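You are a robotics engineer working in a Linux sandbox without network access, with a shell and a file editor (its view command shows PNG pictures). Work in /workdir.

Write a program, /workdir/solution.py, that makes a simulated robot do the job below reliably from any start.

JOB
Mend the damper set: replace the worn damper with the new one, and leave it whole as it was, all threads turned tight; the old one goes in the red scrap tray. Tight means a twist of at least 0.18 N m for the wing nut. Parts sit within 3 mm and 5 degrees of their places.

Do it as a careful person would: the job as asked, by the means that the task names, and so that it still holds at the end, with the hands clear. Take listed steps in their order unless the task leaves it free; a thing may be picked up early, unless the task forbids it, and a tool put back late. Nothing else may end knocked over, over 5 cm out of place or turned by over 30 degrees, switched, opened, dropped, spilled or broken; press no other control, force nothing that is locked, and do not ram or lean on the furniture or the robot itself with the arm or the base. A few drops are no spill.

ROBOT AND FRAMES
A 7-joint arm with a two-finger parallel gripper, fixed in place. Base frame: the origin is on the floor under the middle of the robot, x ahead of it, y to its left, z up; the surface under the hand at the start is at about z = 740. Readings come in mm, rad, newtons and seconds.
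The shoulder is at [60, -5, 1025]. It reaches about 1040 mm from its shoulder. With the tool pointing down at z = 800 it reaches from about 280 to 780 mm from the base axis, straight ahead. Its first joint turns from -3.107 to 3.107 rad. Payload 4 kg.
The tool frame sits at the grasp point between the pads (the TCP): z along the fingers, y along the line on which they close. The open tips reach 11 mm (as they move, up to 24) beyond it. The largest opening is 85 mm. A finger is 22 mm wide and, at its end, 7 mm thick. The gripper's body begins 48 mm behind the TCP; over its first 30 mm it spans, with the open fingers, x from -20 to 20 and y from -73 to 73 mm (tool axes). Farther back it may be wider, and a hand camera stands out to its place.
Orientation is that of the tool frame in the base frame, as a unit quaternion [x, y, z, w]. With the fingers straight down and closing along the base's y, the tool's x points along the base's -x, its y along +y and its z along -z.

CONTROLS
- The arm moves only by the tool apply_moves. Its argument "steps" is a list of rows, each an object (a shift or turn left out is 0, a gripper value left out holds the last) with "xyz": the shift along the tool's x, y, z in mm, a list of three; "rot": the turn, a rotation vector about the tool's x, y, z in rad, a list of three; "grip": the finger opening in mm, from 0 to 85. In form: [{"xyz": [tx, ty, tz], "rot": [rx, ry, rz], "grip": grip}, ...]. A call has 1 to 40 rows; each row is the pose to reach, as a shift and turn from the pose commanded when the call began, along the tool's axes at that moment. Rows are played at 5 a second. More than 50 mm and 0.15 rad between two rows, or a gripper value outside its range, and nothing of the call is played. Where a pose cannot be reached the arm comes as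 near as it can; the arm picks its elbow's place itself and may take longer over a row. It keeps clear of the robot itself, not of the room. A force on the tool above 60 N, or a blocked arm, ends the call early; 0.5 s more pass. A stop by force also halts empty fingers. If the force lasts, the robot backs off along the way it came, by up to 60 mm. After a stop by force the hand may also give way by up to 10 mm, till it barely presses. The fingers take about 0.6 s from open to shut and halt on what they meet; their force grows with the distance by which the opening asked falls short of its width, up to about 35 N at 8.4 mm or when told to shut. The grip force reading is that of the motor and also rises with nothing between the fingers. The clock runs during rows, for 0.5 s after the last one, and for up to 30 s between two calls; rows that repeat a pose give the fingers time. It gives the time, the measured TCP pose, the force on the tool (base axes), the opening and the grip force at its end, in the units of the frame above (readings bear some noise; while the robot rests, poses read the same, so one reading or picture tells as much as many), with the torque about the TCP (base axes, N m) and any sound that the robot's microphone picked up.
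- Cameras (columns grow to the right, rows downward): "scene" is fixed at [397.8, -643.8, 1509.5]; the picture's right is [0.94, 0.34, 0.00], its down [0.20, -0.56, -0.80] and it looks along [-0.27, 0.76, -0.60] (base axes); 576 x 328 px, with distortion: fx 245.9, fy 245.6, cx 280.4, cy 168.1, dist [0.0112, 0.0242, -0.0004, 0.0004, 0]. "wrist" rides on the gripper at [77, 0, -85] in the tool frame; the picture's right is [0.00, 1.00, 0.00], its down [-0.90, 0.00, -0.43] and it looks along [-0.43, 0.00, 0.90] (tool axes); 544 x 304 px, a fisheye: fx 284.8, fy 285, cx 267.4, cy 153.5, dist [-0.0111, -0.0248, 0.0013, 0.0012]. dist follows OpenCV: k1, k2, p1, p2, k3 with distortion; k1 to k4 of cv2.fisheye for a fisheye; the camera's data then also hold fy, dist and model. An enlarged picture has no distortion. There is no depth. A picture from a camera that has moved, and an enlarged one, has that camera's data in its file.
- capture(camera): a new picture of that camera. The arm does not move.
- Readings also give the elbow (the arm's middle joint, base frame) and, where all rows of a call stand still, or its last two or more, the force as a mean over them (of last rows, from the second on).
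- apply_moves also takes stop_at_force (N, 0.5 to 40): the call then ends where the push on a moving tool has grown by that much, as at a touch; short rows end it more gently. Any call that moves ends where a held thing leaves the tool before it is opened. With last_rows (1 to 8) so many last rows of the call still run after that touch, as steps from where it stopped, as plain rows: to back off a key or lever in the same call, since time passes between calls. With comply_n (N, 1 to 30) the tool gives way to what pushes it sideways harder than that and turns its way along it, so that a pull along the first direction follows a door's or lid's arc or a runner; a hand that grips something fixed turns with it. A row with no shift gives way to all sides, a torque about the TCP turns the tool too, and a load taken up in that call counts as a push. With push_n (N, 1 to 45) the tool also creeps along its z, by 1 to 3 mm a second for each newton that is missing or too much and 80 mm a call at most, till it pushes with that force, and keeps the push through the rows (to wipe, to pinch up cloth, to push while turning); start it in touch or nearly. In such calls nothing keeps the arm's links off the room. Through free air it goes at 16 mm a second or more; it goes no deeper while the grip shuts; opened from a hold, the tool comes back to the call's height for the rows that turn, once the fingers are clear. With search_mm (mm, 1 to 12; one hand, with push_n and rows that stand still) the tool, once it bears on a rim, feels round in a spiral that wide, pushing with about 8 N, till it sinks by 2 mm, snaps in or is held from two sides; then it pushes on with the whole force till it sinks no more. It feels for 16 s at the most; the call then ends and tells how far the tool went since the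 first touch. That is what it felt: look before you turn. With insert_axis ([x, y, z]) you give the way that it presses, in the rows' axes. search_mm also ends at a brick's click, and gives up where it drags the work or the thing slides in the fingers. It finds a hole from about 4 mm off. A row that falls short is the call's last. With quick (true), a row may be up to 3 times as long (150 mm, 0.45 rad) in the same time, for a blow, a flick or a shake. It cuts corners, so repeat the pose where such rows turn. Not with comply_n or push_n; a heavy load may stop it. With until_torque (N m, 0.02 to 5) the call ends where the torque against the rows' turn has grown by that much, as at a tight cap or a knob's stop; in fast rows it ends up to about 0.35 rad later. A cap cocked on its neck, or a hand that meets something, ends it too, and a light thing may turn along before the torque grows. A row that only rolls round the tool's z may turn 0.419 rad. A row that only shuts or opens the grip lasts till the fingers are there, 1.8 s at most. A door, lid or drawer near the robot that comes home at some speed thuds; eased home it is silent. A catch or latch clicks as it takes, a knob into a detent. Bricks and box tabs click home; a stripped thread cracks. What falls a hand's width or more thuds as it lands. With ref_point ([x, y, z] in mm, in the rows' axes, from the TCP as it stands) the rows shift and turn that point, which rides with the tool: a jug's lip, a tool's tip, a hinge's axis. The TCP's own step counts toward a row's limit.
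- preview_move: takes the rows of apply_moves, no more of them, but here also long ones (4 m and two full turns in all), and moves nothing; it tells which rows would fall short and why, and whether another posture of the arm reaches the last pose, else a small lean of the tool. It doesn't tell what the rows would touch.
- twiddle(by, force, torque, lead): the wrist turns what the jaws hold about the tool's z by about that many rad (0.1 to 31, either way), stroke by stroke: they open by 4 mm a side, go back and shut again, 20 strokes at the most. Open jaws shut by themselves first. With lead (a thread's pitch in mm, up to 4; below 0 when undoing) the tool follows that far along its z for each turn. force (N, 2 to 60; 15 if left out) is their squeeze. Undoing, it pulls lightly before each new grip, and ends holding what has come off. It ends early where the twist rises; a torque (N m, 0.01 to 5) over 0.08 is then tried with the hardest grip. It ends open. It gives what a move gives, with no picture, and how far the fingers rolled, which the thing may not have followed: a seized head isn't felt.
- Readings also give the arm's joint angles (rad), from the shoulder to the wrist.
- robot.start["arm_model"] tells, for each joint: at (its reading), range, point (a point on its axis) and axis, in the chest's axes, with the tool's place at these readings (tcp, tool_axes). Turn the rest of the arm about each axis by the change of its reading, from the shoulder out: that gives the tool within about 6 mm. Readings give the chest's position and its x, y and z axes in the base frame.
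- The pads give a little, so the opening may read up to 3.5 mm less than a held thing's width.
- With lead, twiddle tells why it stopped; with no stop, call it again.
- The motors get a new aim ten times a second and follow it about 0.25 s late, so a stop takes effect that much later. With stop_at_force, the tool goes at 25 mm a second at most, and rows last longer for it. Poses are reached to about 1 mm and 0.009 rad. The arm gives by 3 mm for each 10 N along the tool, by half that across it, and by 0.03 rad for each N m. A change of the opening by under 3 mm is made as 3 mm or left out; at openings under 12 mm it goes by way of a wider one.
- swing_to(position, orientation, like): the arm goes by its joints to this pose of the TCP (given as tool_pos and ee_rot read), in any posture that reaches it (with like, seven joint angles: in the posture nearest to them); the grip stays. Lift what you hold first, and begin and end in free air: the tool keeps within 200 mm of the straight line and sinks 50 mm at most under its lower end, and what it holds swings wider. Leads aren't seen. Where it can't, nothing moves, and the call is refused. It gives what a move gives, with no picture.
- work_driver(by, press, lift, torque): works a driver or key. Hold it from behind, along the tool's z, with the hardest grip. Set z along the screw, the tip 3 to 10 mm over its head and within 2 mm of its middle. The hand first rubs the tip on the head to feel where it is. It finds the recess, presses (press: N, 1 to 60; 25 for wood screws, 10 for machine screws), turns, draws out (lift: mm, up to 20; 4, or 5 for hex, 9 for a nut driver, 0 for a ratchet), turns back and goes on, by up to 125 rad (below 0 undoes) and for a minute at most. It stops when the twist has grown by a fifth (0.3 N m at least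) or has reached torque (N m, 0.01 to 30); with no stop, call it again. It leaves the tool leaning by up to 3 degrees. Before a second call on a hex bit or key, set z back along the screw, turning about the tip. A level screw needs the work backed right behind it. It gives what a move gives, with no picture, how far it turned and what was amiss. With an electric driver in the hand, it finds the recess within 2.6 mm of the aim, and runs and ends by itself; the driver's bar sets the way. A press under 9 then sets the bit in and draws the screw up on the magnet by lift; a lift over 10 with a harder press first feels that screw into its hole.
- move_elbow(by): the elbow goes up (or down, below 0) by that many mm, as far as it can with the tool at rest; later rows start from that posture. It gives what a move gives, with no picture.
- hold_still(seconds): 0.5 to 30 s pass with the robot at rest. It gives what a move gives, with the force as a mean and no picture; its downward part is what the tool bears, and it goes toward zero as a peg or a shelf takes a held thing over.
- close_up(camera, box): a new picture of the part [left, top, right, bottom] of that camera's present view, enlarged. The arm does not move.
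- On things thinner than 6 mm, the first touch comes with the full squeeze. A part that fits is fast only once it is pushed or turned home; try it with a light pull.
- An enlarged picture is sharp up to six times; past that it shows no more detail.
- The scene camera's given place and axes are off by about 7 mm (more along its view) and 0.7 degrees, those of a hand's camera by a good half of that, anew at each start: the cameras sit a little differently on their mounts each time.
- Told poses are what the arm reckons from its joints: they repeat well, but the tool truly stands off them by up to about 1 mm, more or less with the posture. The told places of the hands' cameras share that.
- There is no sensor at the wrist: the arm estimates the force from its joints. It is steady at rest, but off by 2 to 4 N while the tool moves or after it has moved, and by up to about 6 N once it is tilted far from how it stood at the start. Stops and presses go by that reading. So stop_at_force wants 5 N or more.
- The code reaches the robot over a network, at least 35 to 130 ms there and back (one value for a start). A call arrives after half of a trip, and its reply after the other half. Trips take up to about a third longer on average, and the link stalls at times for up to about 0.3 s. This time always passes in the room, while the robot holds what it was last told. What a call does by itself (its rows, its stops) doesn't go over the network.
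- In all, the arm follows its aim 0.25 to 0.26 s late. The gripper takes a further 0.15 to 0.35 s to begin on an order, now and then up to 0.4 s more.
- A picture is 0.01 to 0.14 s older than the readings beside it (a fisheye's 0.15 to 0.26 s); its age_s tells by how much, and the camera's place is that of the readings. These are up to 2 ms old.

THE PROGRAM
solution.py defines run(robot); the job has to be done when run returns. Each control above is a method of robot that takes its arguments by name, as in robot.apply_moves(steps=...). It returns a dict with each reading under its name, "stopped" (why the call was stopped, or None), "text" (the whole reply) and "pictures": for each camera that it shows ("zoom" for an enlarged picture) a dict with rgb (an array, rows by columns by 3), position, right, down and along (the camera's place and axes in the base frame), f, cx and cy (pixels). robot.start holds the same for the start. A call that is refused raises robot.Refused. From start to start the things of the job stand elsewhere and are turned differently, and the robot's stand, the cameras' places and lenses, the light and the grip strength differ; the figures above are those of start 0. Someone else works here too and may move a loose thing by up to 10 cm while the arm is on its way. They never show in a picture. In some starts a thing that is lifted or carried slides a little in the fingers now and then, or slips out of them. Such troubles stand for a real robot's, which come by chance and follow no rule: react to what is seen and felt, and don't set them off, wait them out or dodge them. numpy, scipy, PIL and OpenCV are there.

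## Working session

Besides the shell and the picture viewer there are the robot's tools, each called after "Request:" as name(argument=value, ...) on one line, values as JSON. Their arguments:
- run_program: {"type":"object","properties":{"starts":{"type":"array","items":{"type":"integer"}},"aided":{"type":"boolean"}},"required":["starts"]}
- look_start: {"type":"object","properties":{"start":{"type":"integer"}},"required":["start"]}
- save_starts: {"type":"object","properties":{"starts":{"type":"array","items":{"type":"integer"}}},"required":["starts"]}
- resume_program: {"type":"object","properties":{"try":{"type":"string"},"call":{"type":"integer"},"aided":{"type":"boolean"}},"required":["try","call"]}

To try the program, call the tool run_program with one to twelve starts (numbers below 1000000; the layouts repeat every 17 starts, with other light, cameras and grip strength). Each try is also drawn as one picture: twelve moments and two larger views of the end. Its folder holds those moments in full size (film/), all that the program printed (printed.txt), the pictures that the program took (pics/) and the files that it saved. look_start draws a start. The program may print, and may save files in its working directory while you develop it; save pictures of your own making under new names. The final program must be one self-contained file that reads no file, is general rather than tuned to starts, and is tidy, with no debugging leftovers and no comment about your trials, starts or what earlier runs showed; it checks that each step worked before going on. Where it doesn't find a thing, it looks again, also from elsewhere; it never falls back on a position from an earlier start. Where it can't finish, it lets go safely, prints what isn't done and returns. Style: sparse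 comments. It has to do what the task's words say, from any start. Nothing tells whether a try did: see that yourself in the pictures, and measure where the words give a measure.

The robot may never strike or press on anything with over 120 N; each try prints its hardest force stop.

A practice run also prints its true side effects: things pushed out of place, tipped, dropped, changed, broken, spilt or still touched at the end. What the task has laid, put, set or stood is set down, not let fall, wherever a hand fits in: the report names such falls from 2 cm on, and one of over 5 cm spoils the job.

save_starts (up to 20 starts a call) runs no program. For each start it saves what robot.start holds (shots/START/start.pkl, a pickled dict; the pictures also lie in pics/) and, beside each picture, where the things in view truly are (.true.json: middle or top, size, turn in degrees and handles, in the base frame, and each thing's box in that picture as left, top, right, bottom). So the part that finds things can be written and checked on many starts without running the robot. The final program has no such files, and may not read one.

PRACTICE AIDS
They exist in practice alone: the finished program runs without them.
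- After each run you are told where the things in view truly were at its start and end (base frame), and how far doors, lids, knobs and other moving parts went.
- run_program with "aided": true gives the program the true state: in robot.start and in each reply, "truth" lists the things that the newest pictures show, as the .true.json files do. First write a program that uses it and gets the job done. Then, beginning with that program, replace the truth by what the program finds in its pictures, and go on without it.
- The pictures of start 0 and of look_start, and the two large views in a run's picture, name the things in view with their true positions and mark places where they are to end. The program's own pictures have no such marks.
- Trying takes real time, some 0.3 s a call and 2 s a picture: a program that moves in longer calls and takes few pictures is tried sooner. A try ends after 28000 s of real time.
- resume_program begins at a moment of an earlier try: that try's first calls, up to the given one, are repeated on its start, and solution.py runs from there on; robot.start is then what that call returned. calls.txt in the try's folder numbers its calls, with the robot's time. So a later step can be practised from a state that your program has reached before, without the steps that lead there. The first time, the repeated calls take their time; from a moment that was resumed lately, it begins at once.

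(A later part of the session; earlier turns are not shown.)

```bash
        arm.line((vec(*grasp[0][:2], arm.aim[0][2]), grasp[1]))
        if arm.lower(grasp, 4.0) > 2:
            self.barred.append(grasp)
            raise Trouble(f"the fingers do not get round the {part.name}")
        arm.settle(grasp, 0.4, 2)

    def close_on(self, part, width):
        arm = self.arm
        arm.grip(0)
        arm.rest()
        if not max(width - 3.6, 0.8) < arm.opening < width + 2.5:
            self.barred.append(arm.aim)
            arm.grip(width + PLAY)
            raise Trouble(f"the fingers miss the {part.name}")
        return arm.opening

    def hold(self, part, width):
        self.holding, self.arm.held, part.astray = part, width, False
        self.set_grip(part, chain(inverse(self.arm.pose), part.pose))

    def set_grip(self, part, grip):
        part.grip, self.arm.load = grip, put(grip, part.shape.corners)

    def take(self, part, grasp, width=None):
        self.reach_for(part, grasp, width + PLAY if width else part.opening)
        self.hold(part, self.close_on(part, width or part.width))

    def pick_up(self, part, shots):
        """Takes a part however it lies; in a tight place the grasp may be askew."""
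        best = np.inf, None
        for askews in (lattice([0], part.leans, [0]), ASKEW):
            for cost, grasp, width in sorted(part.grasps(askews), key=lambda option: option[0]):
                if cost < best[0] and part.lets_in(grasp, width + PLAY):
                    best = cheapest([best, (cost + self.burden(part, grasp, width + PLAY, shots), (grasp, width))])
            if best[0] < RASH - 5:
                break
        if best[0] == np.inf:
            raise Trouble(f"there is no room to take the {part.name}")
        self.take(part, *best[1])
        self.arm.rise(35)

    def look_in_hand(self, part, shot=None):
        """Measures how the part lies in the fingers, where it can slide only along the pads; False if it cannot."""
        arm = self.arm
        shots = [(shot or arm.snap(put(arm.pose, arm.load))).from_tool()]
        grip, score = fit(shots, part.shape, part.grip, (0.6, 0.6, 0.4, 0.015, 0.015, 0.015), (2, 1.2, 0.8, 0.5, 0.5))
        if score < 0.55:
            pivot = vec(0, 0, tip_reach(arm.opening) - 8)
            slides = [chain(swivel((vec(x, 0, z), np.eye(3)), pivot, angle * EY), part.grip)
                      for x, z, angle in lattice([-5, 0, 5], [0, 5], [-0.36, -0.18, -0.06, 0, 0.06, 0.18, 0.36])]
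            grip, score = max((grip, score), best_fit(shots, part.shape, slides, (4, 1.2, 4, 0.07, 0.15, 0.07), 4),
                              key=lambda result: result[1])
        if score > 0.35:
            self.set_grip(part, grip)
        return score > 0.35

    def way_to_lay(self, part, place, shots=()):
        """The pose in which to lay the held part: the best way up that there is room for, and easy to take again."""
        arm = self.arm
        for _, axes, hang in part.ways_up(part.grip, arm.held, 8):
            stages, options = [stage for stage in part.stages if stage[0][2] @ axes[2] > 0.78], []
            for yaw in self.yaws(part):
                pose = raised(resting(part.shape, turn(yaw * EZ) @ axes, place), hang)
                tool = chain(pose, inverse(part.grip))
                cost = self.burden(part, raised(tool, 2), arm.held + PLAY, shots)
                cost += sum(self.next_burden(part, stage, yaw, place) for stage in stages)
                options.append((cost + 0.03 * abs(arm.model.twist(tool) - arm.model.twist(arm.aim)), pose))
            cost, pose = cheapest(options)
            if cost < RASH:
                return pose
        raise Trouble(f"the {part.name} cannot be laid down as it is held")

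    def lay(self, part, place, shots=()):
        """Sets the held part down at a place, by touch, and lets go."""
        arm = self.arm
        self.look_in_hand(part)
        pose = self.way_to_lay(part, place, shots)
        arm.go(raised(chain(pose, inverse(part.grip)), 26), 30 if norm(arm.pose[0] - place) < 100 else 105)
        self.look_in_hand(part)
        goal = chain(pose, inverse(part.grip))
        arm.line(raised(goal, 24))
        if arm.lower(raised(goal, -6), 1.5) > 13:
            self.barred.append(goal)
            raise Trouble(f"something is in the way of the {part.name}")
        arm.rest()
        arm.aim = raised(arm.pose, 0.3)
        self.let_go(part, arm.held + PLAY)
        self.note(part, pose)
        arm.line(chain(arm.aim, (-14 * EZ, np.eye(3))), 5.0)
        arm.rise(20)

    def let_go(self, part, opening):
        """Opens the fingers; where the part then is has yet to be seen."""
        part.pose, part.grip, part.astray, self.holding = chain(self.arm.pose, part.grip), None, True, None
        self.arm.grip(opening)

    def put_down(self, part):
        spot, part.spot = part.spot, None
        spot = self.free_spot(part) if spot is None else spot
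        self.lay(part, spot)
        part.spot = spot

    def lay_ready(self, part):
        """Turns a part over, a regrasp at a time, till it lies right for its use. Returns the grasp for that."""
        for turns in range(7):
            shots = self.find(part)
            for grasp in part.ready_grasps():
                if self.burden(part, grasp, part.opening, shots) < (0.8 if turns < 3 else 3):
                    return grasp
            if part.spot is None or norm((part.spot - put(part.pose, part.shape.middle))[:2]) > 50 or turns > 3:
                part.spot = self.free_spot(part)
            self.pick_up(part, shots)
            self.put_down(part)
        raise Trouble(f"the {part.name} does not come to lie right")

    def fetch(self, part):
        self.take(part, self.lay_ready(part))
        part.spot = None
        self.arm.rise(30)

    def park(self, part):
        self.fetch(part)
        self.put_down(part)

    def free_hand(self):
        part = self.holding
        if part and self.arm.held:
            self.put_down(part)
        elif part:
            self.let_go(part, 15)

    def attempt(self, step, *args, tries=7):
        """Does a step, and begins it again with an empty hand where something went amiss."""
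        for _ in range(tries):
            try:
                self.free_hand()
                return step(*args)
            except (Trouble, self.arm.robot.Refused) as trouble:
                last = Trouble(trouble)
        raise last

    def withdraw(self):
        """Sets down whatever is still held, and takes the hand up out of the way."""
        arm = self.arm
        with suppress(Trouble):
            self.attempt(lambda: None, tries=2)
        with suppress(Trouble, arm.robot.Refused):
            if self.holding:
                arm.lower((arm.aim[0] * [1, 1, 0] + TABLE * EZ, arm.aim[1]), 4.0)
                self.let_go(self.holding, arm.opening + PLAY)
            arm.rise(max(arm.shortfall(arm.aim, 200), 0))


E
cat > src/j_job.py <<'E'
# ---------------------------------------------------------------- wing nuts

TIGHT = 0.45  # N m; well over the twist asked for, since the reading is rough


class NutWork(Handling):
    def stud(self, i, height=STUD_TOP):
        return chain(self.frame, (vec(0, (2 * i - 1) * STUD_Y, height), np.eye(3)))

    def see_nut(self, i):
        """The pose of the nut on a stud, or None where there is none."""
        seat = self.stud(i, RAIL_TOP)
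        shots = self.look_round(seat[0] + 8 * EZ, 24, 170)
        guesses = [(seat[0] + lift * EZ, turn(yaw * EZ)) for lift, yaw in lattice([0, 4], np.arange(12) * PI / 12)]
        pose, score = best_fit(shots, NUT, guesses, (1, 1, 2.5, 0.01, 0.01, 0.15), 3)
        return pose if score > 0.45 else None

    def reach_nut(self, nut, seat, twist):
        """Brings the open fingers round a nut on its stud, with the hand as near to that twist as may be."""
        self.note(nut, seat)
        nut.astray = True
        grasps = [nut_grasp(seat, flip) for flip in (0, PI)]
        self.reach_for(nut, min(grasps, key=lambda grasp: abs(self.arm.model.twist(grasp) - twist)), nut.opening)

    def is_threaded(self):
        """Tries the nut in the fingers with a light pull."""
        arm, before = self.arm, self.arm.pose[0][2]
        home = arm.aim
        arm.line(raised(home, before - home[0][2] + 3), 1.5)
        fast = arm.pose[0][2] - before < 1.5
        if fast:
            arm.line(home)
        return fast

    def beside(self, i):
        """A place next to a stud, so that a nut need not be carried over the strings."""
        stud = put(inverse(self.bench), self.stud(i)[0])
        place = put(self.bench, vec(-50, 1.5 * stud[1], STUD_TOP + NUT_GRIP + 10))
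        return place, pointing(heading(place - self.arm.model.shoulder) + PI / 2)

    def unscrew(self, nut):
        """Turns a nut up in half turns till it comes away; the fingers are open round it."""
        arm = self.arm
        for _ in range(24):
            width = self.close_on(nut, nut.width)
            angle = PI / 2 - arm.model.twist(arm.aim)
            arm.spin(angle, THREAD_PITCH * angle / (2 * PI))
            if not self.is_threaded():
                nut.pose = chain(arm.pose, (NUT_GRIP * EZ, pointing(0)))
                return self.hold(nut, width)
            arm.grip(nut.opening)
            arm.spin(-PI)
        raise Trouble("a wing nut does not come off")

    def nut_off(self, i):
        nut, seat = self.nuts[i], self.see_nut(i)
        nut.near = put(inverse(self.bench), self.beside(i)[0]) * EY - 190 * EX
        if seat:
            nut.pose = seat
            nut.spot = self.free_spot(nut)
            self.reach_nut(nut, seat, -1.0)
            self.unscrew(nut)
            self.arm.rise(12)
            self.arm.go(self.beside(i))
            self.put_down(nut)
        elif not nut.pose:
            raise Trouble("a wing nut cannot be made out")
        elif nut.astray:
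            with suppress(Trouble):  # it may be easier to get at once the rail has been moved
                self.attempt(self.park, nut, tries=3)

    def start_nut(self, i):
        """Sets the held nut on its stud and gives it its first half turn."""
        arm, nut, stud = self.arm, self.nuts[i], self.stud(i)
        R = pointing(arm.model.bearing(stud) + PI / 2)
        aside = stud[0] + NUT_GRIP * EZ - 20 * R[:, 0], R
        arm.go(arm.lifted(aside, aside[0][2] + 10))
        shot = arm.snap(np.vstack([put(arm.pose, arm.load), square(stud[0], 10)]))
        if not self.look_in_hand(nut, shot) or norm(nut.grip[1][:2, 2]) > 0.07 or norm(nut.grip[0][:2]) > 1.5:
            raise Trouble("a wing nut has shifted in the fingers")
        stud, score = fit([shot], STUD, stud, (1.5, 1.5, 0.2, 0.003, 0.003, 0.003), (3, 2, 1, 0.6, 0.4),
                          [(NUT, chain(arm.pose, nut.grip))])
        if score < 0.35:
            raise Trouble("a stud cannot be made out")
        goal = stud[0] - R @ nut.grip[0], R
        arm.line(raised(goal, 4), 5.0)
        arm.settle(raised(goal, 4), 0.2)
        arm.lower(raised(goal, -3), 1.0)
        arm.aim = vec(*goal[0][:2], arm.pose[0][2] - 0.5), R
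        arm.spin(-PI, -THREAD_PITCH / 2, 0.3, until_torque=TIGHT)
        if not self.is_threaded():
            arm.rise(12)
            raise Trouble("a wing nut does not catch its thread")
        self.let_go(nut, nut.opening)
        arm.rise(1.5)

    def screw_down(self, nut):
        """Turns a started nut down in half turns till it is tight; the fingers are open round it."""
        arm = self.arm
        for _ in range(20):
            if arm.model.twist(arm.aim) < -0.8:
                arm.spin(PI)
            self.close_on(nut, nut.width)
            angle = -PI / 2 - arm.model.twist(arm.aim)
            arm.spin(angle, THREAD_PITCH * angle / (2 * PI), 0.3, until_torque=TIGHT)
            seated = arm.stopped
            if seated:
                arm.spin(-0.16, step=0.08)
            twist = arm.torque[2]
            arm.grip(nut.opening)
            if seated and twist - arm.torque[2] > TIGHT:
                return
        raise Trouble("a wing nut does not come tight")

    def nut_on(self, i):
        arm, nut = self.arm, self.nuts[i]
        seat = nut.astray and self.see_nut(i)
        if seat:
            self.reach_nut(nut, seat, 1.0)
        else:
            self.fetch(nut)
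            arm.go(self.beside(i))
            self.start_nut(i)
        self.screw_down(nut)
        arm.rise(20)
        seat = self.see_nut(i)
        if not seat or seat[0][2] > self.stud(i, RAIL_TOP)[0][2] + 2:
            raise Trouble("a wing nut is not down on the rail")
        self.note(nut, seat)


# ---------------------------------------------------------------- the job

class Job(NutWork):
    def prepare(self):
        self.find_set()
        self.slot = self.worn_slot(self.calibrate())
        self.before = self.survey()
        self.draw_plan(self.before)
        self.rail.side = 1 if (self.frame[0] - self.arm.model.shoulder) @ self.frame[1][:, 1] > 0 else -1

    def worn_slot(self, shots):
        """The worn damper's head is paler and redder than the others."""
        looks = []
        for slot in SLOTS:
            seen = []
            for shot in shots:
                points = put(slot, lattice([-18, -14, 14, 18], [-3, 0, 3], [10]))
                points = put(self.frame, points[~self.model[0].hides(put(inverse(self.frame), shot.eye), points, -0.5)])
                seen += list(lookup(shot.logs, shot.project(points[shot.sees(points)])) @ [2, 0, 1])
            looks.append(np.median(seen))
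        if np.diff(np.sort(looks))[-1] < 0.3:
            raise Trouble("no damper looks worn")
        return int(np.argmax(looks))

    def ready_damper(self):
        """Lays the new damper ready before the set is opened, and keeps the room that the hand will need."""
        hand = put(self.lay_ready(self.new), hand_points(round(self.new.opening)))
        self.reserved = hand[hand[:, 2] < TABLE + 90]

    def rail_seated(self):
        seat = raised(self.frame, RAIL_SEAT)
        shots = self.inspect(self.rail, seat)
        pose, score = best_fit(shots, RAIL, [seat], (1.5, 1.5, 2, 0.02, 0.03, 0.02), 4)
        pose = self.rail.orient(pose, shots)
        return score > 0.5 and norm(put(pose, RAIL.corners) - put(seat, RAIL.corners)).max() < 3

    def rail_off(self):
        rail = self.rail
        if self.rail_on or rail.astray and self.rail_seated():
            rail.pose = raised(self.frame, RAIL_SEAT)
            rail.spot = self.free_spot(rail)
            self.take(rail, rail.ready_grasps()[0])
            self.rail_on = False
            self.arm.rise(32, 4.0)
            self.put_down(rail)
        elif rail.astray:
            self.park(rail)

    def see_in_slot(self):
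        """The pose of the damper in the worn one's slot, or None where there is none."""
        seat = chain(self.frame, SLOTS[self.slot])
        shots = self.look_round(seat[0] + 5 * EZ, 50, 170)
        pose, score = best_fit(shots, DAMPER, [raised(seat, z) for z in range(0, 31, 6)], (2, 2, 4, 0.05, 0.05, 0.05), 4,
                               [self.model])
        return pose if score > 0.5 else None

    def clear_of_strings(self, tool):
        tips = put(chain(inverse(self.frame), tool), hand_points(54))
        return raised(tool, max(0, STRING_TOP + 1 - tips[:, 2].min()))

    def draw_out(self, part, pose):
        self.note(part, pose)
        part.astray = True
        self.take(part, self.clear_of_strings(end_grasp(pose, -0.6, depth=5)))
        self.arm.rise(74, 5.0)

    def in_tray(self, pose):
        return (abs(put(chain(inverse(self.tray), pose), DAMPER.corners)) < [64, 74, 60]).all()

    def worn_out(self):
        worn = self.worn
        self.slots = tuple(i for i in self.slots if i != self.slot)
        shot, pose = self.find_tray(), self.see_in_slot()
        if pose:
            self.draw_out(worn, pose)
        elif not worn.pose:
            raise Trouble("the worn damper cannot be made out")
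        else:
            shots = self.find(worn)
            with suppress(*[Trouble] * bool(self.in_tray(worn.pose))):
                self.pick_up(worn, shots)
        if self.holding:
            self.lay(worn, self.tray[0] + TRAY_FLOOR * EZ, [shot])
        if self.find_tray().colour("red", put(worn.pose, DAMPER.body[:100])).mean() > 0.6 or not self.in_tray(worn.pose):
            worn.astray = True
            self.find(worn)
            if not self.in_tray(worn.pose):
                raise Trouble("the worn damper is not in the tray")

    def aim_at(self, part, seat, height, points):
        """Brings the held part over its seat in the set, by a picture that shows both. Returns the seat."""
        arm = self.arm
        shot = arm.snap(put(self.frame, points))
        if not self.look_in_hand(part, shot):
            raise Trouble(f"the {part.name} cannot be made out in the fingers")
        frame, score = fit([shot], *self.model, (1.5, 1.5, 0.5, 0.002, 0.002, 0.008), (2.5, 1.5, 1, 0.7, 0.5),
                           [(part.shape, chain(arm.pose, part.grip))])
        if score < 0.3:
            raise Trouble("the set is not where it was")
        seat = chain(frame, seat)
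        goal = chain(raised(seat, height), inverse(part.grip))
        arm.line(goal, 5.0)
        arm.settle(goal)
        return seat

    def insert(self):
        """Feeds the held damper's wire into its bushing and lets go."""
        arm, new, slot = self.arm, self.new, SLOTS[self.slot]
        self.look_in_hand(new)
        arm.go(chain(raised(chain(self.frame, slot), 76), inverse(new.grip)))
        for height in (76, 36):
            seat = self.aim_at(new, slot, 36, put(slot, lattice([-40, 40], [-14, 0], [-30, height + 12])))
        for x, y in ((0, 0), (0, 2), (0, -2), (2, 0), (-2, 0), (0, 4), (0, -4)):
            goal = self.clear_of_strings(chain(chain(seat, (vec(x, y, 0), np.eye(3))), inverse(new.grip)))
            arm.line(raised(goal, 34 - (chain(goal, new.grip)[0] - seat[0])[2]))
            if arm.lower(goal, 1.5) < 10:
                self.let_go(new, new.opening)
                return arm.rise(40)
            arm.rise(4)
        raise Trouble("the new damper's wire does not find its bushing")

    def seated(self, pose):
        p, R = chain(inverse(chain(self.frame, SLOTS[self.slot])), pose)
        return norm(p) < 2.5 and norm(rotvec(R)) < 0.075

    def new_in(self):
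        new = self.new
        pose = new.astray and self.see_in_slot()
        if not (pose and self.seated(pose)):
            if pose:
                self.draw_out(new, pose)
            else:
                self.fetch(new)
            self.reserved = self.reserved[:0]
            self.insert()
            pose = self.see_in_slot()
            if not (pose and self.seated(pose)):
                raise Trouble("the new damper does not sit in its place")
        new.pose, self.slots = None, tuple(range(len(SLOTS)))

    def rail_back(self):
        arm, rail, seat = self.arm, self.rail, (RAIL_SEAT * EZ, np.eye(3))
        if not (rail.astray and self.rail_seated()):
            self.fetch(rail)
            self.look_in_hand(rail)
            arm.go(chain(raised(chain(self.frame, seat), 30), inverse(rail.grip)))
            for _ in range(2):
                place = self.aim_at(rail, seat, 22, lattice([-70, 70], [-125, 125], [100]))
            if arm.lower(chain(raised(place, -2), inverse(rail.grip)), 1.5) > 4:
                raise Trouble("the rail does not go over its studs")
            self.let_go(rail, rail.opening)
            arm.rise(35)
            if not self.rail_seated():
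                raise Trouble("the rail does not sit in its place")
        rail.pose, self.rail_on = None, True


def run(robot):
    job = Job(robot)
    steps = [("finding the damper set", job.prepare), ("laying the new damper ready", job.ready_damper),
             ("taking off the first wing nut", job.nut_off, 0), ("taking off the second wing nut", job.nut_off, 1),
             ("taking off the rail", job.rail_off), ("putting the worn damper in the tray", job.worn_out),
             ("putting in the new damper", job.new_in), ("putting back the rail", job.rail_back),
             ("tightening the first wing nut", job.nut_on, 0), ("tightening the second wing nut", job.nut_on, 1)]
    for done, (_, step, *args) in enumerate(steps):
        try:
            job.attempt(step, *args)
        except Trouble as trouble:
            print(f"Stopped, since {trouble}. Not done: {', '.join(name for name, *_ in steps[done:])}.")
            break
    else:
        print("The damper set is mended.")
    job.withdraw()
E
python3 - <<'E'
import sys; sys.path.insert(0,'dev')
from ed import *
sub('a_head.py','from scipy.spatial.transform','from scipy.spatial import KDTree\nfrom scipy.spatial.transform')
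sub('d_models.py','def bulk_shape(rail):','def bulk_shape(rail, nuts):')
sub('d_models.py','    for s in (1, -1):\n        boxes += [((78','    for s, nut in zip((-1, 1), nuts):\n        boxes += [((78')
sub('d_models.py','''        boxes += [((-9, 9), (0, 121 * s), RAIL_TOP), ((-16, 16), (92 * s, 124 * s), 134)] if rail else []''','''        boxes += [((-9, 9), (0, 121 * s), RAIL_TOP)] * rail + [((-16, 16), (92 * s, 124 * s), 134)] * nut''')
sub('e_find.py','''    return put(pose, shape.corners)[:, 2].min() < TABLE + 3.2''','''    return put(pose, shape.corners)[:, 2].min() < TABLE + 3.2 and put(pose, shape.middle)[2] < TABLE + 25''')
sub('f_arm.py','''        """The least margin, about in rad, to a joint's end or a straight wrist; below 0 the pose will not do."""
        q = self.posture(pose)
        return min((self.limits - 0.08 - abs(q)).min(), q[5] - 0.2, 2.3 - abs(q[4]), (self.reach - self.stretch(pose)) / 100)''','''        """The least margin, about in rad, to a joint's end or a singular posture; below 0 the pose will not do."""
        q, slack = self.posture(pose), self.reach - self.stretch(pose)
        return min((self.limits - 0.08 - abs(q)).min(), q[1] - 0.1, q[5] - 0.2, 2.3 - abs(q[4]), slack / 100)''')
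sub('f_arm.py','''        safe = np.full(len(points), float(floor))
''','''        safe = np.interp(norm((points - pose[0])[:, :2]), [65, 100], [floor, max(floor, TALL)])
''')
sub('f_arm.py','def go(self, goal, floor=105.0):','def go(self, goal, floor=TALL):')
sub('f_arm.py','''class Kinematics:''','''TALL = 105.0  # the height over the table at which the hand travels


class Kinematics:''')
sub('i_hands.py','< 100 else 105)','< 100 else TALL)')
between('f_arm.py','        for joints in hops:\n','    def settle(','''        for joints in hops:
            p, R = self.model.forward(joints)
            with suppress(self.robot.Refused):  # the next hop may do instead
                self.read(self.robot.swing_to(position=p.tolist(), like=joints.tolist(),
                                              orientation=Rotation.from_matrix(R).as_quat().tolist()))
                self.aim = self.pose
                self.check_hold()
                if norm(self.pose[0] - p) > 10:
                    raise Trouble("the hand met something on its way")
        if norm(self.pose[0] - p) > 10 or norm(rotvec(self.pose[1] @ R.T)) > 0.1:
            raise Trouble("the arm finds no way")
        self.line(end)

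''')
sub('f_arm.py','''            try:
                self.read(self.robot.move_elbow(by=300))
            except self.robot.Refused:
                return
            self.check_hold()''','''            with suppress(self.robot.Refused):
                self.read(self.robot.move_elbow(by=300))
                self.check_hold()''')
E
python3 -c "exec(open('dev/lib.py').read()); print(DAMPER.radius,NUT.radius,RAIL.radius,DAMPER.middle)"; grep -n 'covered' -A8 src/e_find.py | head -12
```

```text
57.968376912951186 19.497883488723076 122.79191671885803 [ 0.79 -0.32 -1.12]
109:def covered(shot, things):
110-    """The pixels on and round the (shape, pose) things."""
111-    mask = np.zeros(shot.rgb.shape[:2], np.uint8)
112-    for shape, pose in things:
113-        uv = shot.project(put(pose, shape.points))
114-        if shot.inside(uv).any():
115-            cv2.fillConvexPoly(mask, cv2.convexHull(np.int32(uv[shot.inside(uv, -30)] + 0.5)), 1)
116-    return cv2.dilate(mask, None, iterations=2) > 0
117-
--
127:    sure[covered(new, [thing for thing in gone if on_table(*thing)])] = 1
128:    sure[covered(new, [thing for thing in gone if not on_table(*thing)] + present)] = np.nan
```

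```bash
cd /workdir && ls && wc -l src/*.py dev/dbg.py && cat build.sh && cat src/a_head.py src/b_shape.py src/c_vision.py
```

```text
build.sh
dev
pics
runs
shots
solution.py
src
src_027
src_mid
start0
summ.py
   98 src/a_head.py
  115 src/b_shape.py
  202 src/c_vision.py
  146 src/d_models.py
  202 src/e_find.py
  259 src/f_arm.py
  139 src/g_parts.py
  229 src/h_bench.py
  220 src/i_hands.py
  304 src/j_job.py
  126 dev/dbg.py
 2040 total
#!/bin/sh
cat src/*.py "$@" > solution.py
"""Replaces the worn damper of the damper set.

Lengths are in mm, angles in rad. A pose is a pair (position, rotation matrix).
"""
from contextlib import suppress
from copy import copy
from functools import cached_property, lru_cache, partial

import cv2
import numpy as np
from scipy import ndimage
from scipy.optimize import least_squares
from scipy.spatial import KDTree
from scipy.spatial.transform import Rotation

PI = np.pi
EX, EY, EZ = np.eye(3)
TABLE = 740.0


class Trouble(Exception):
    """A step that cannot be finished."""


def vec(*v):
    return np.array(v, float)


def norm(v):
    return np.linalg.norm(v, axis=-1)


def unit(v):
    return v / np.maximum(norm(v), 1e-9)[..., None]


def turn(w):
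    return cv2.Rodrigues(np.asarray(w, float))[0]


def rotvec(R):
    return Rotation.from_matrix(R).as_rotvec()


def wrap(a, period=2 * PI):
    return (a + period / 2) % period - period / 2


def ramp(x, lo, hi):
    return np.clip((x - lo) / (hi - lo), 0, 1)


def heading(v):
    return float(np.arctan2(v[1], v[0]))


def put(pose, points):
    return points @ pose[1].T + pose[0]


def chain(a, b):
    return put(a, b[0]), a[1] @ b[1]


def inverse(pose):
    return -pose[0] @ pose[1], pose[1].T


def nudge(pose, x):
    return pose[0] + x[:3], turn(x[3:6]) @ pose[1]


def raised(pose, dz):
    return pose[0] + dz * EZ, pose[1]


def level(x, y, yaw=0.0, height=0.0):
    return vec(x, y, TABLE + height), turn(yaw * EZ)


def swivel(pose, point, w):
    """The pose turned by w, in its own axes, about one of its points."""
    return chain(pose, (point - turn(w) @ point, turn(w)))


def cheapest(options):
    return min(options, key=lambda option: option[0], default=(np.inf, None))


def lattice(*axes):
    return np.stack(np.meshgrid(*axes, indexing="ij"), -1).reshape(-1, len(axes)).astype(float)


def pointing(yaw, tilt=0.0):
    """Tool axes with the camera on the side `yaw`; a tilt swings the fingers that way and lifts the camera."""
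    return turn(yaw * EZ) @ turn(-tilt * EY) @ np.diag([1.0, -1.0, -1.0])


# ---------------------------------------------------------------- shapes

class Shape:
    """A union of convex prisms, with samples along the edges that show in pictures."""

    def __init__(self, step=2.0, most=100):
        self.step, self.most = step, most
        self.solids = []
        self.rows = []

    def _edge(self, points, tangent, n1, n2, radius=0.0, outline=False):
        for p, t in zip(points, np.broadcast_to(tangent, points.shape)):
            self.rows.append(np.r_[p, t, n1, n2, radius, outline])

    def _spread(self, a, b):
        n = np.clip(int(norm(b - a) / self.step + 0.37), 1, self.most)
        return a + np.outer((np.arange(n) + 0.5) / n, b - a)

    def prism(self, polygon, lo, hi, axes=np.eye(3), origin=0.0, edges=True, rounded=()):
        """A counter-clockwise polygon in the first two axes, drawn out along the third."""
        polygon = np.array(polygon, float)
        low, high = (np.c_[polygon, np.full(len(polygon), w)] @ axes + origin for w in (lo, hi))
        side = unit(np.roll(polygon, -1, 0) - polygon)
        out = np.c_[side[:, 1], -side[:, 0], 0 * side[:, 0]] @ axes
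        normals = np.vstack([out, -axes[2], axes[2]])
        offsets = (normals * np.vstack([low, low[0], high[0]])).sum(1)
        self.solids.append((normals, offsets, np.vstack([low, high])))
        for i in range(len(polygon) if edges else 0):
            j = (i + 1) % len(polygon)
            for ring, cap in ((low, -axes[2]), (high, axes[2])):
                self._edge(self._spread(ring[i], ring[j]), unit(ring[j] - ring[i]), out[i], cap)
            self._edge(self._spread(low[i], high[i]), axes[2], out[i - 1], out[i], outline=i in rounded)

    def box(self, x, y, z, edges=True):
        self.prism([(x[0], y[0]), (x[1], y[0]), (x[1], y[1]), (x[0], y[1])], *z, edges=edges)

    def rod(self, a, b, radius, edges=True):
        a, b = vec(*a), vec(*b)
        w = unit(b - a)
        u = unit(np.cross(w, np.eye(3)[np.argmin(abs(w))]))
        angles = np.arange(10) * PI / 5
        circle = radius * np.c_[np.cos(angles), np.sin(angles)]
        self.prism(circle, 0, norm(b - a), np.array([u, np.cross(w, u), w]), a, edges=False)
        for r in (radius, -radius) if edges else ():
            self._edge(self._spread(a, b), w, 0 * w, 0 * w, r)

    def ring(self, centre, radius, facing=1, wall=0):
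        """A level circle; wall is +1 for the rim of a rod, -1 for the rim of a hole."""
        for a in np.linspace(0, 2 * PI, max(16, int(2 * PI * radius / self.step + 0.37)), endpoint=False):
            out = vec(np.cos(a), np.sin(a), 0)
            self._edge((centre + radius * out)[None], np.cross(EZ, out), facing * EZ, out if wall > 0 else facing * EZ)

    def mark(self, a, b):
        """A short edge that shows from every side."""
        for point in (a, (a + b) / 2, b):
            self._edge(point[None], unit(b - a), 0 * a, 0 * a, 1e-3)

    def add(self, other, pose, edges=True):
        p, R = pose
        for normals, offsets, corners in other.solids:
            self.solids.append((normals @ R.T, offsets + normals @ R.T @ p, put(pose, corners)))
        for row in other.rows if edges else ():
            self.rows.append(np.r_[put(pose, row[:3]), (row[3:12].reshape(3, 3) @ R.T).ravel(), row[12:]])
        return self

    def done(self):
        rows = np.array(self.rows).reshape(-1, 14)
        self.points, self.tangents, self.n1, self.n2 = (rows[:, i:i + 3] for i in (0, 3, 6, 9))
        self.radii, self.outline = rows[:, 12], rows[:, 13] > 0
        self.corners = np.vstack([solid[2] for solid in self.solids])
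        return self

    def samples(self, eye, which=slice(None)):
        points = self.points[which]
        return points + self.radii[which, None] * unit(np.cross(self.tangents[which], points - eye))

    def facing(self, eye):
        view = unit(eye - self.points)
        a, b = (view * self.n1).sum(1), (view * self.n2).sum(1)
        crease = np.where(self.outline, a * b < 0, np.maximum(a, b) > 0.06)
        return np.where(self.radii != 0, abs((view * self.tangents).sum(1)) < 0.97, crease)

    def hides(self, eye, points, grow=-0.12):
        hidden = np.zeros(len(points), bool)
        rays = points - eye
        for normals, offsets, _ in self.solids:
            rate = rays @ normals.T
            t = (offsets + grow - normals @ eye) / np.where(abs(rate) < 1e-9, 1e-9, rate)
            inward = rate <= -1e-9
            hidden |= np.where(inward, t, 0).max(1) < np.where(inward, 1, t).min(1).clip(None, 1)
        return hidden

    def gap(self, points):
        """A lower bound on each point's distance from the shape; negative inside."""
        return np.min([(points @ normals.T - offsets).max(1) for normals, offsets, _ in self.solids], 0)

    def scatter(self, nearest, farthest):
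        """Random points within that range of distances from the shape."""
        points = np.random.default_rng(0).uniform(self.corners.min(0) - 7, self.corners.max(0) + 7, (20000, 3))
        gap = self.gap(points)
        return points[(gap > nearest) & (gap < farthest)]

    @cached_property
    def body(self):
        return self.scatter(-np.inf, 0)

    @cached_property
    def middle(self):
        return self.body.mean(0)

    @cached_property
    def radius(self):
        return norm(self.corners - self.middle).max()


# ---------------------------------------------------------------- pictures

CAMERA_AXES = np.array([[0, 1, 0], [-0.9026, 0, -0.4305], [-0.4305, 0, 0.9026]]).T
CAMERA_AXES = Rotation.from_matrix(CAMERA_AXES).as_matrix()
CAMERA_PLACE = vec(77, 0, -84)
MOUNT_SPREAD = vec(4, 4, 4, 0.008, 0.008, 0.008, 0.003)


class Shot:
    """A picture with its camera. A hand camera's mount is corrected by the shared array `mount`."""

    def __init__(self, picture, tool_pos=None, opening=85.0, mount=None, table=None):
        self.rgb = picture["rgb"]
        self.size = vec(*self.rgb.shape[1::-1])
        self.focal = vec(picture["f"], picture.get("fy", picture["f"]))
        self.centre = vec(picture["cx"], picture["cy"])
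        self.lens, self.dist = picture.get("model"), picture.get("dist")
        axes = Rotation.from_matrix(np.array([picture[k] for k in ("right", "down", "along")]).T).as_matrix()
        self.fixed = vec(*picture["position"]), axes
        self.tool = None if tool_pos is None else (vec(*tool_pos), axes @ CAMERA_AXES.T)
        self.opening = round(opening)
        self.mount = np.zeros(7) if mount is None else mount
        self.table = self.table_colour() if table is None else table

    @cached_property
    def tone(self):
        return cv2.GaussianBlur(np.sqrt(self.rgb.astype(np.float32) + 6) * 16, (0, 0), 0.8)

    @cached_property
    def logs(self):
        r, g, b = cv2.split(np.log(cv2.GaussianBlur(self.rgb.astype(np.float32), (0, 0), 0.7) + 8))
        return np.dstack([r - g, b - g, (r + g + b) / 3])

    def table_colour(self):
        points = lattice(np.arange(-900, 900, 15), np.arange(-900, 900, 15), [TABLE])
        seen = lookup(self.logs, self.project(points[self.sees(points)]))
        return np.median(seen[seen[:, 0] < np.percentile(seen[:, 0], 10) + 0.05], 0)

    @cached_property
    def paint(self):
        """How well each pixel suits each colour, judged against the green of the table."""
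        red, blue, light = cv2.split(self.logs - self.table)
        glare = ramp(np.float32(self.rgb.min(2)), 225, 245)
        grey = ramp(red, 0.09, 0.16) * ramp(red, 0.34, 0.28) * ramp(blue, -0.06, -0.01)
        return dict(green=ramp(abs(red), 0.15, 0.08), other=ramp(abs(red), 0.08, 0.15),
                    white=np.maximum(grey * ramp(blue, 0.2, 0.14) * ramp(light, -0.15, 0.15), glare),
                    gold=ramp(red, 0.15, 0.25) * ramp(blue, -0.16, -0.3), red=ramp(red, 0.6, 0.8),
                    felt=ramp(red, -0.15, -0.35))

    @cached_property
    def green(self):
        return cv2.erode(cv2.medianBlur(np.float32(self.paint["green"] > 0.5), 3), np.ones((3, 3)))

    @cached_property
    def lit(self):
        return np.float32(self.logs[..., 2] > np.median(self.logs[self.green > 0, 2]) - 0.25)

    def camera(self, mount=None, tool=None):
        if self.tool is None:
            return self.fixed
        mount = self.mount if mount is None else mount
        return chain(tool or self.tool, nudge((CAMERA_PLACE, CAMERA_AXES), mount))

    @property
    def eye(self):
        return self.camera()[0]

    def project(self, points, mount=None, tool=None):
        eye, axes = self.camera(mount, tool)
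        local = (points - eye) @ axes
        flat = local[..., :2] / np.maximum(local[..., 2:], 1e-3)
        if self.lens:
            r = np.maximum(norm(flat), 1e-9)[..., None]
            k = self.dist
            if self.lens == "fisheye":
                a = np.arctan(r)
                flat = flat * a / r * (1 + a ** 2 * (k[0] + a ** 2 * (k[1] + a ** 2 * (k[2] + a ** 2 * k[3]))))
            else:
                flat = flat * (1 + k[0] * r ** 2 + k[1] * r ** 4)
        return self.centre + flat * self.focal * (1 + (self.mount if mount is None else mount)[6])

    def from_tool(self):
        """The same picture, with the tool's frame as its world."""
        shot = copy(self)
        shot.tool = np.zeros(3), np.eye(3)
        return shot

    def colour(self, name, points):
        return lookup(self.paint[name], self.project(points)) * self.sees(points)

    def inside(self, uv, margin=2):
        return ((uv > margin) & (uv < self.size - 1 - margin)).all(-1)

    def sees(self, points, margin=2):
        """Which points are in the picture and not behind the fingers."""
        flat = points.reshape(-1, 3)
        seen = self.inside(self.project(flat), margin)
        if self.tool is not None:
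            back = inverse(self.tool)
            seen[seen] = ~fingers(self.opening).hides(put(back, self.eye), put(back, flat[seen]), 1.0)
        return seen.reshape(points.shape[:-1])


def lookup(image, uv):
    flat = uv.reshape(-1, 2).astype(np.float32)
    count = len(flat)
    grid = np.resize(flat, (count // 1024 + 1, 1024, 2)) if count else np.zeros((1, 1024, 2), np.float32)
    values = cv2.remap(image, grid, None, cv2.INTER_LINEAR, borderMode=cv2.BORDER_REPLICATE)
    return values.reshape((-1,) + image.shape[2:])[:count].reshape(uv.shape[:-1] + image.shape[2:])


def visible_edges(shot, shape, pose, others=()):
    """The edge samples in sight, and how many to judge by, so that a pose buried in other things cannot score."""
    eye = put(inverse(pose), shot.eye)
    which = np.flatnonzero(shape.facing(eye))
    which = which[shot.sees(put(pose, shape.samples(eye, which)), 4)]
    local = shape.samples(eye, which)
    hidden = shape.hides(eye, local)
    in_the_open = (~hidden).sum()
    for other, other_pose in others:
        back = inverse(other_pose)
        hidden |= other.hides(put(back, shot.eye), put(back, put(pose, local)), 0.5)
    return which[~hidden], local[~hidden], max((~hidden).sum(), 0.4 * in_the_open)


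def match_edges(shot, shape, pose, reach, others=()):
    """Finds each visible edge sample in the picture, within about `reach` mm of where it should be."""
    which, local, tried = visible_edges(shot, shape, pose, others)
    points = put(pose, local)
    uv = shot.project(points)
    along = unit(shot.project(points + 0.1 * shape.tangents[which] @ pose[1].T) - uv)
    across = along[:, ::-1] * [1, -1]
    scale = shot.focal[0] / norm(points - shot.eye)
    sigma = np.maximum(reach * scale / 2, 0.9)
    span = int(2.5 * sigma.max(initial=1)) + 3
    steps = np.arange(-span, span + 1)
    line = uv[:, None] + steps[:, None] * across[:, None]
    smear = np.clip(0.25 * scale, 0.7, 2.0)[:, None, None] * along[:, None]
    profile = np.mean([lookup(shot.tone, line + k * smear) for k in range(-2, 3)], 0)
    slope = norm(np.gradient(profile, axis=1))
    middle = slope[:, 1:-1]
    peak = (middle >= slope[:, :-2]) & (middle > slope[:, 2:]) & (middle > 2.5)
    merit = peak * np.minimum(middle, 20) * np.exp(-0.5 * (steps[1:-1] / sigma[:, None]) ** 2)
    best, rows = merit.argmax(1), np.arange(len(uv))
    a, b, c = (slope[rows, best + k] for k in range(3))
    shift = steps[best + 1] + 0.5 * (a - c) / np.minimum(a - 2 * b + c, -1e-6)
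    found = (merit[rows, best] > 0) & (abs(shift) < 2.5 * sigma)
    return dict(which=which[found], local=local[found], uv=(uv + shift[:, None] * across)[found],
                across=across[found], weight=np.minimum(b / 10, 1)[found], sigma=sigma[found],
                scale=scale[found], shift=shift[found], tried=tried)


def agreement(matches):
    """The share of edge samples that have an edge right where they should."""
    close = sum((abs(m["shift"]) < np.maximum(0.25 * m["scale"], 0.8)).sum() for m in matches)
    return close / max(sum(m["tried"] for m in matches), 20)


def fit(shots, shape, pose, spread, reaches, others=(), calibrate=False, play=0.25):
    """Aligns a shape with the edges in the shots and returns its pose and their agreement.

    spread is how far the pose may be off (3 shifts, 3 turns); play is the arm's error from shot to shot.
    """
    mount = shots[0].mount
    wobble = np.tile(vec(1, 1, 1, 0.002, 0.002, 0.002) * (play if len(shots) > 1 else 1e-4), len(shots))
    prior = np.r_[spread, MOUNT_SPREAD if calibrate else np.full(7, 1e-6), wobble]
    x = np.zeros(len(prior))
    x[6:13] = mount
    aim = np.zeros(len(prior))
    aim[6:13] = 0 if calibrate else mount
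    tools = [shot.tool for shot in shots]

    def residual(i, m, y):
        tool = tools[i] and nudge(tools[i], y[13 + 6 * i:])
        uv = shots[i].project(put(nudge(pose, y), m["local"]), y[6:13], tool)
        return ((uv - m["uv"]) * m["across"]).sum(1)

    def match(reach):
        for i, shot in enumerate(shots):
            shot.tool = tools[i] and nudge(tools[i], x[13 + 6 * i:])
        return [match_edges(shot, shape, nudge(pose, x), reach, others) for shot in shots]

    for reach in reaches:
        matches = match(reach)
        for _ in range(3):
            H, g = np.diag(prior ** -2.0), (x - aim) / prior ** 2
            for i, m in enumerate(matches):
                free = np.r_[0:13 if calibrate else 6, 13 + 6 * i:19 + 6 * i]
                r = residual(i, m, x)
                J = np.array([residual(i, m, x + 1e-5 * (np.arange(len(x)) == k)) - r for k in free]).T / 1e-5
                w = m["weight"] / (1 + (r / (0.6 * m["sigma"])) ** 2) / (1.5 * m["sigma"]) ** 2
                H[np.ix_(free, free)] += J.T @ (w[:, None] * J)
                g[free] += J.T @ (w * r)
            x -= np.linalg.solve(H, g)
        if calibrate:
            mount[:] = x[6:13]
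    score = agreement(match(0.3))
    for shot, tool in zip(shots, tools):
        shot.tool = tool
    return nudge(pose, x), score
```

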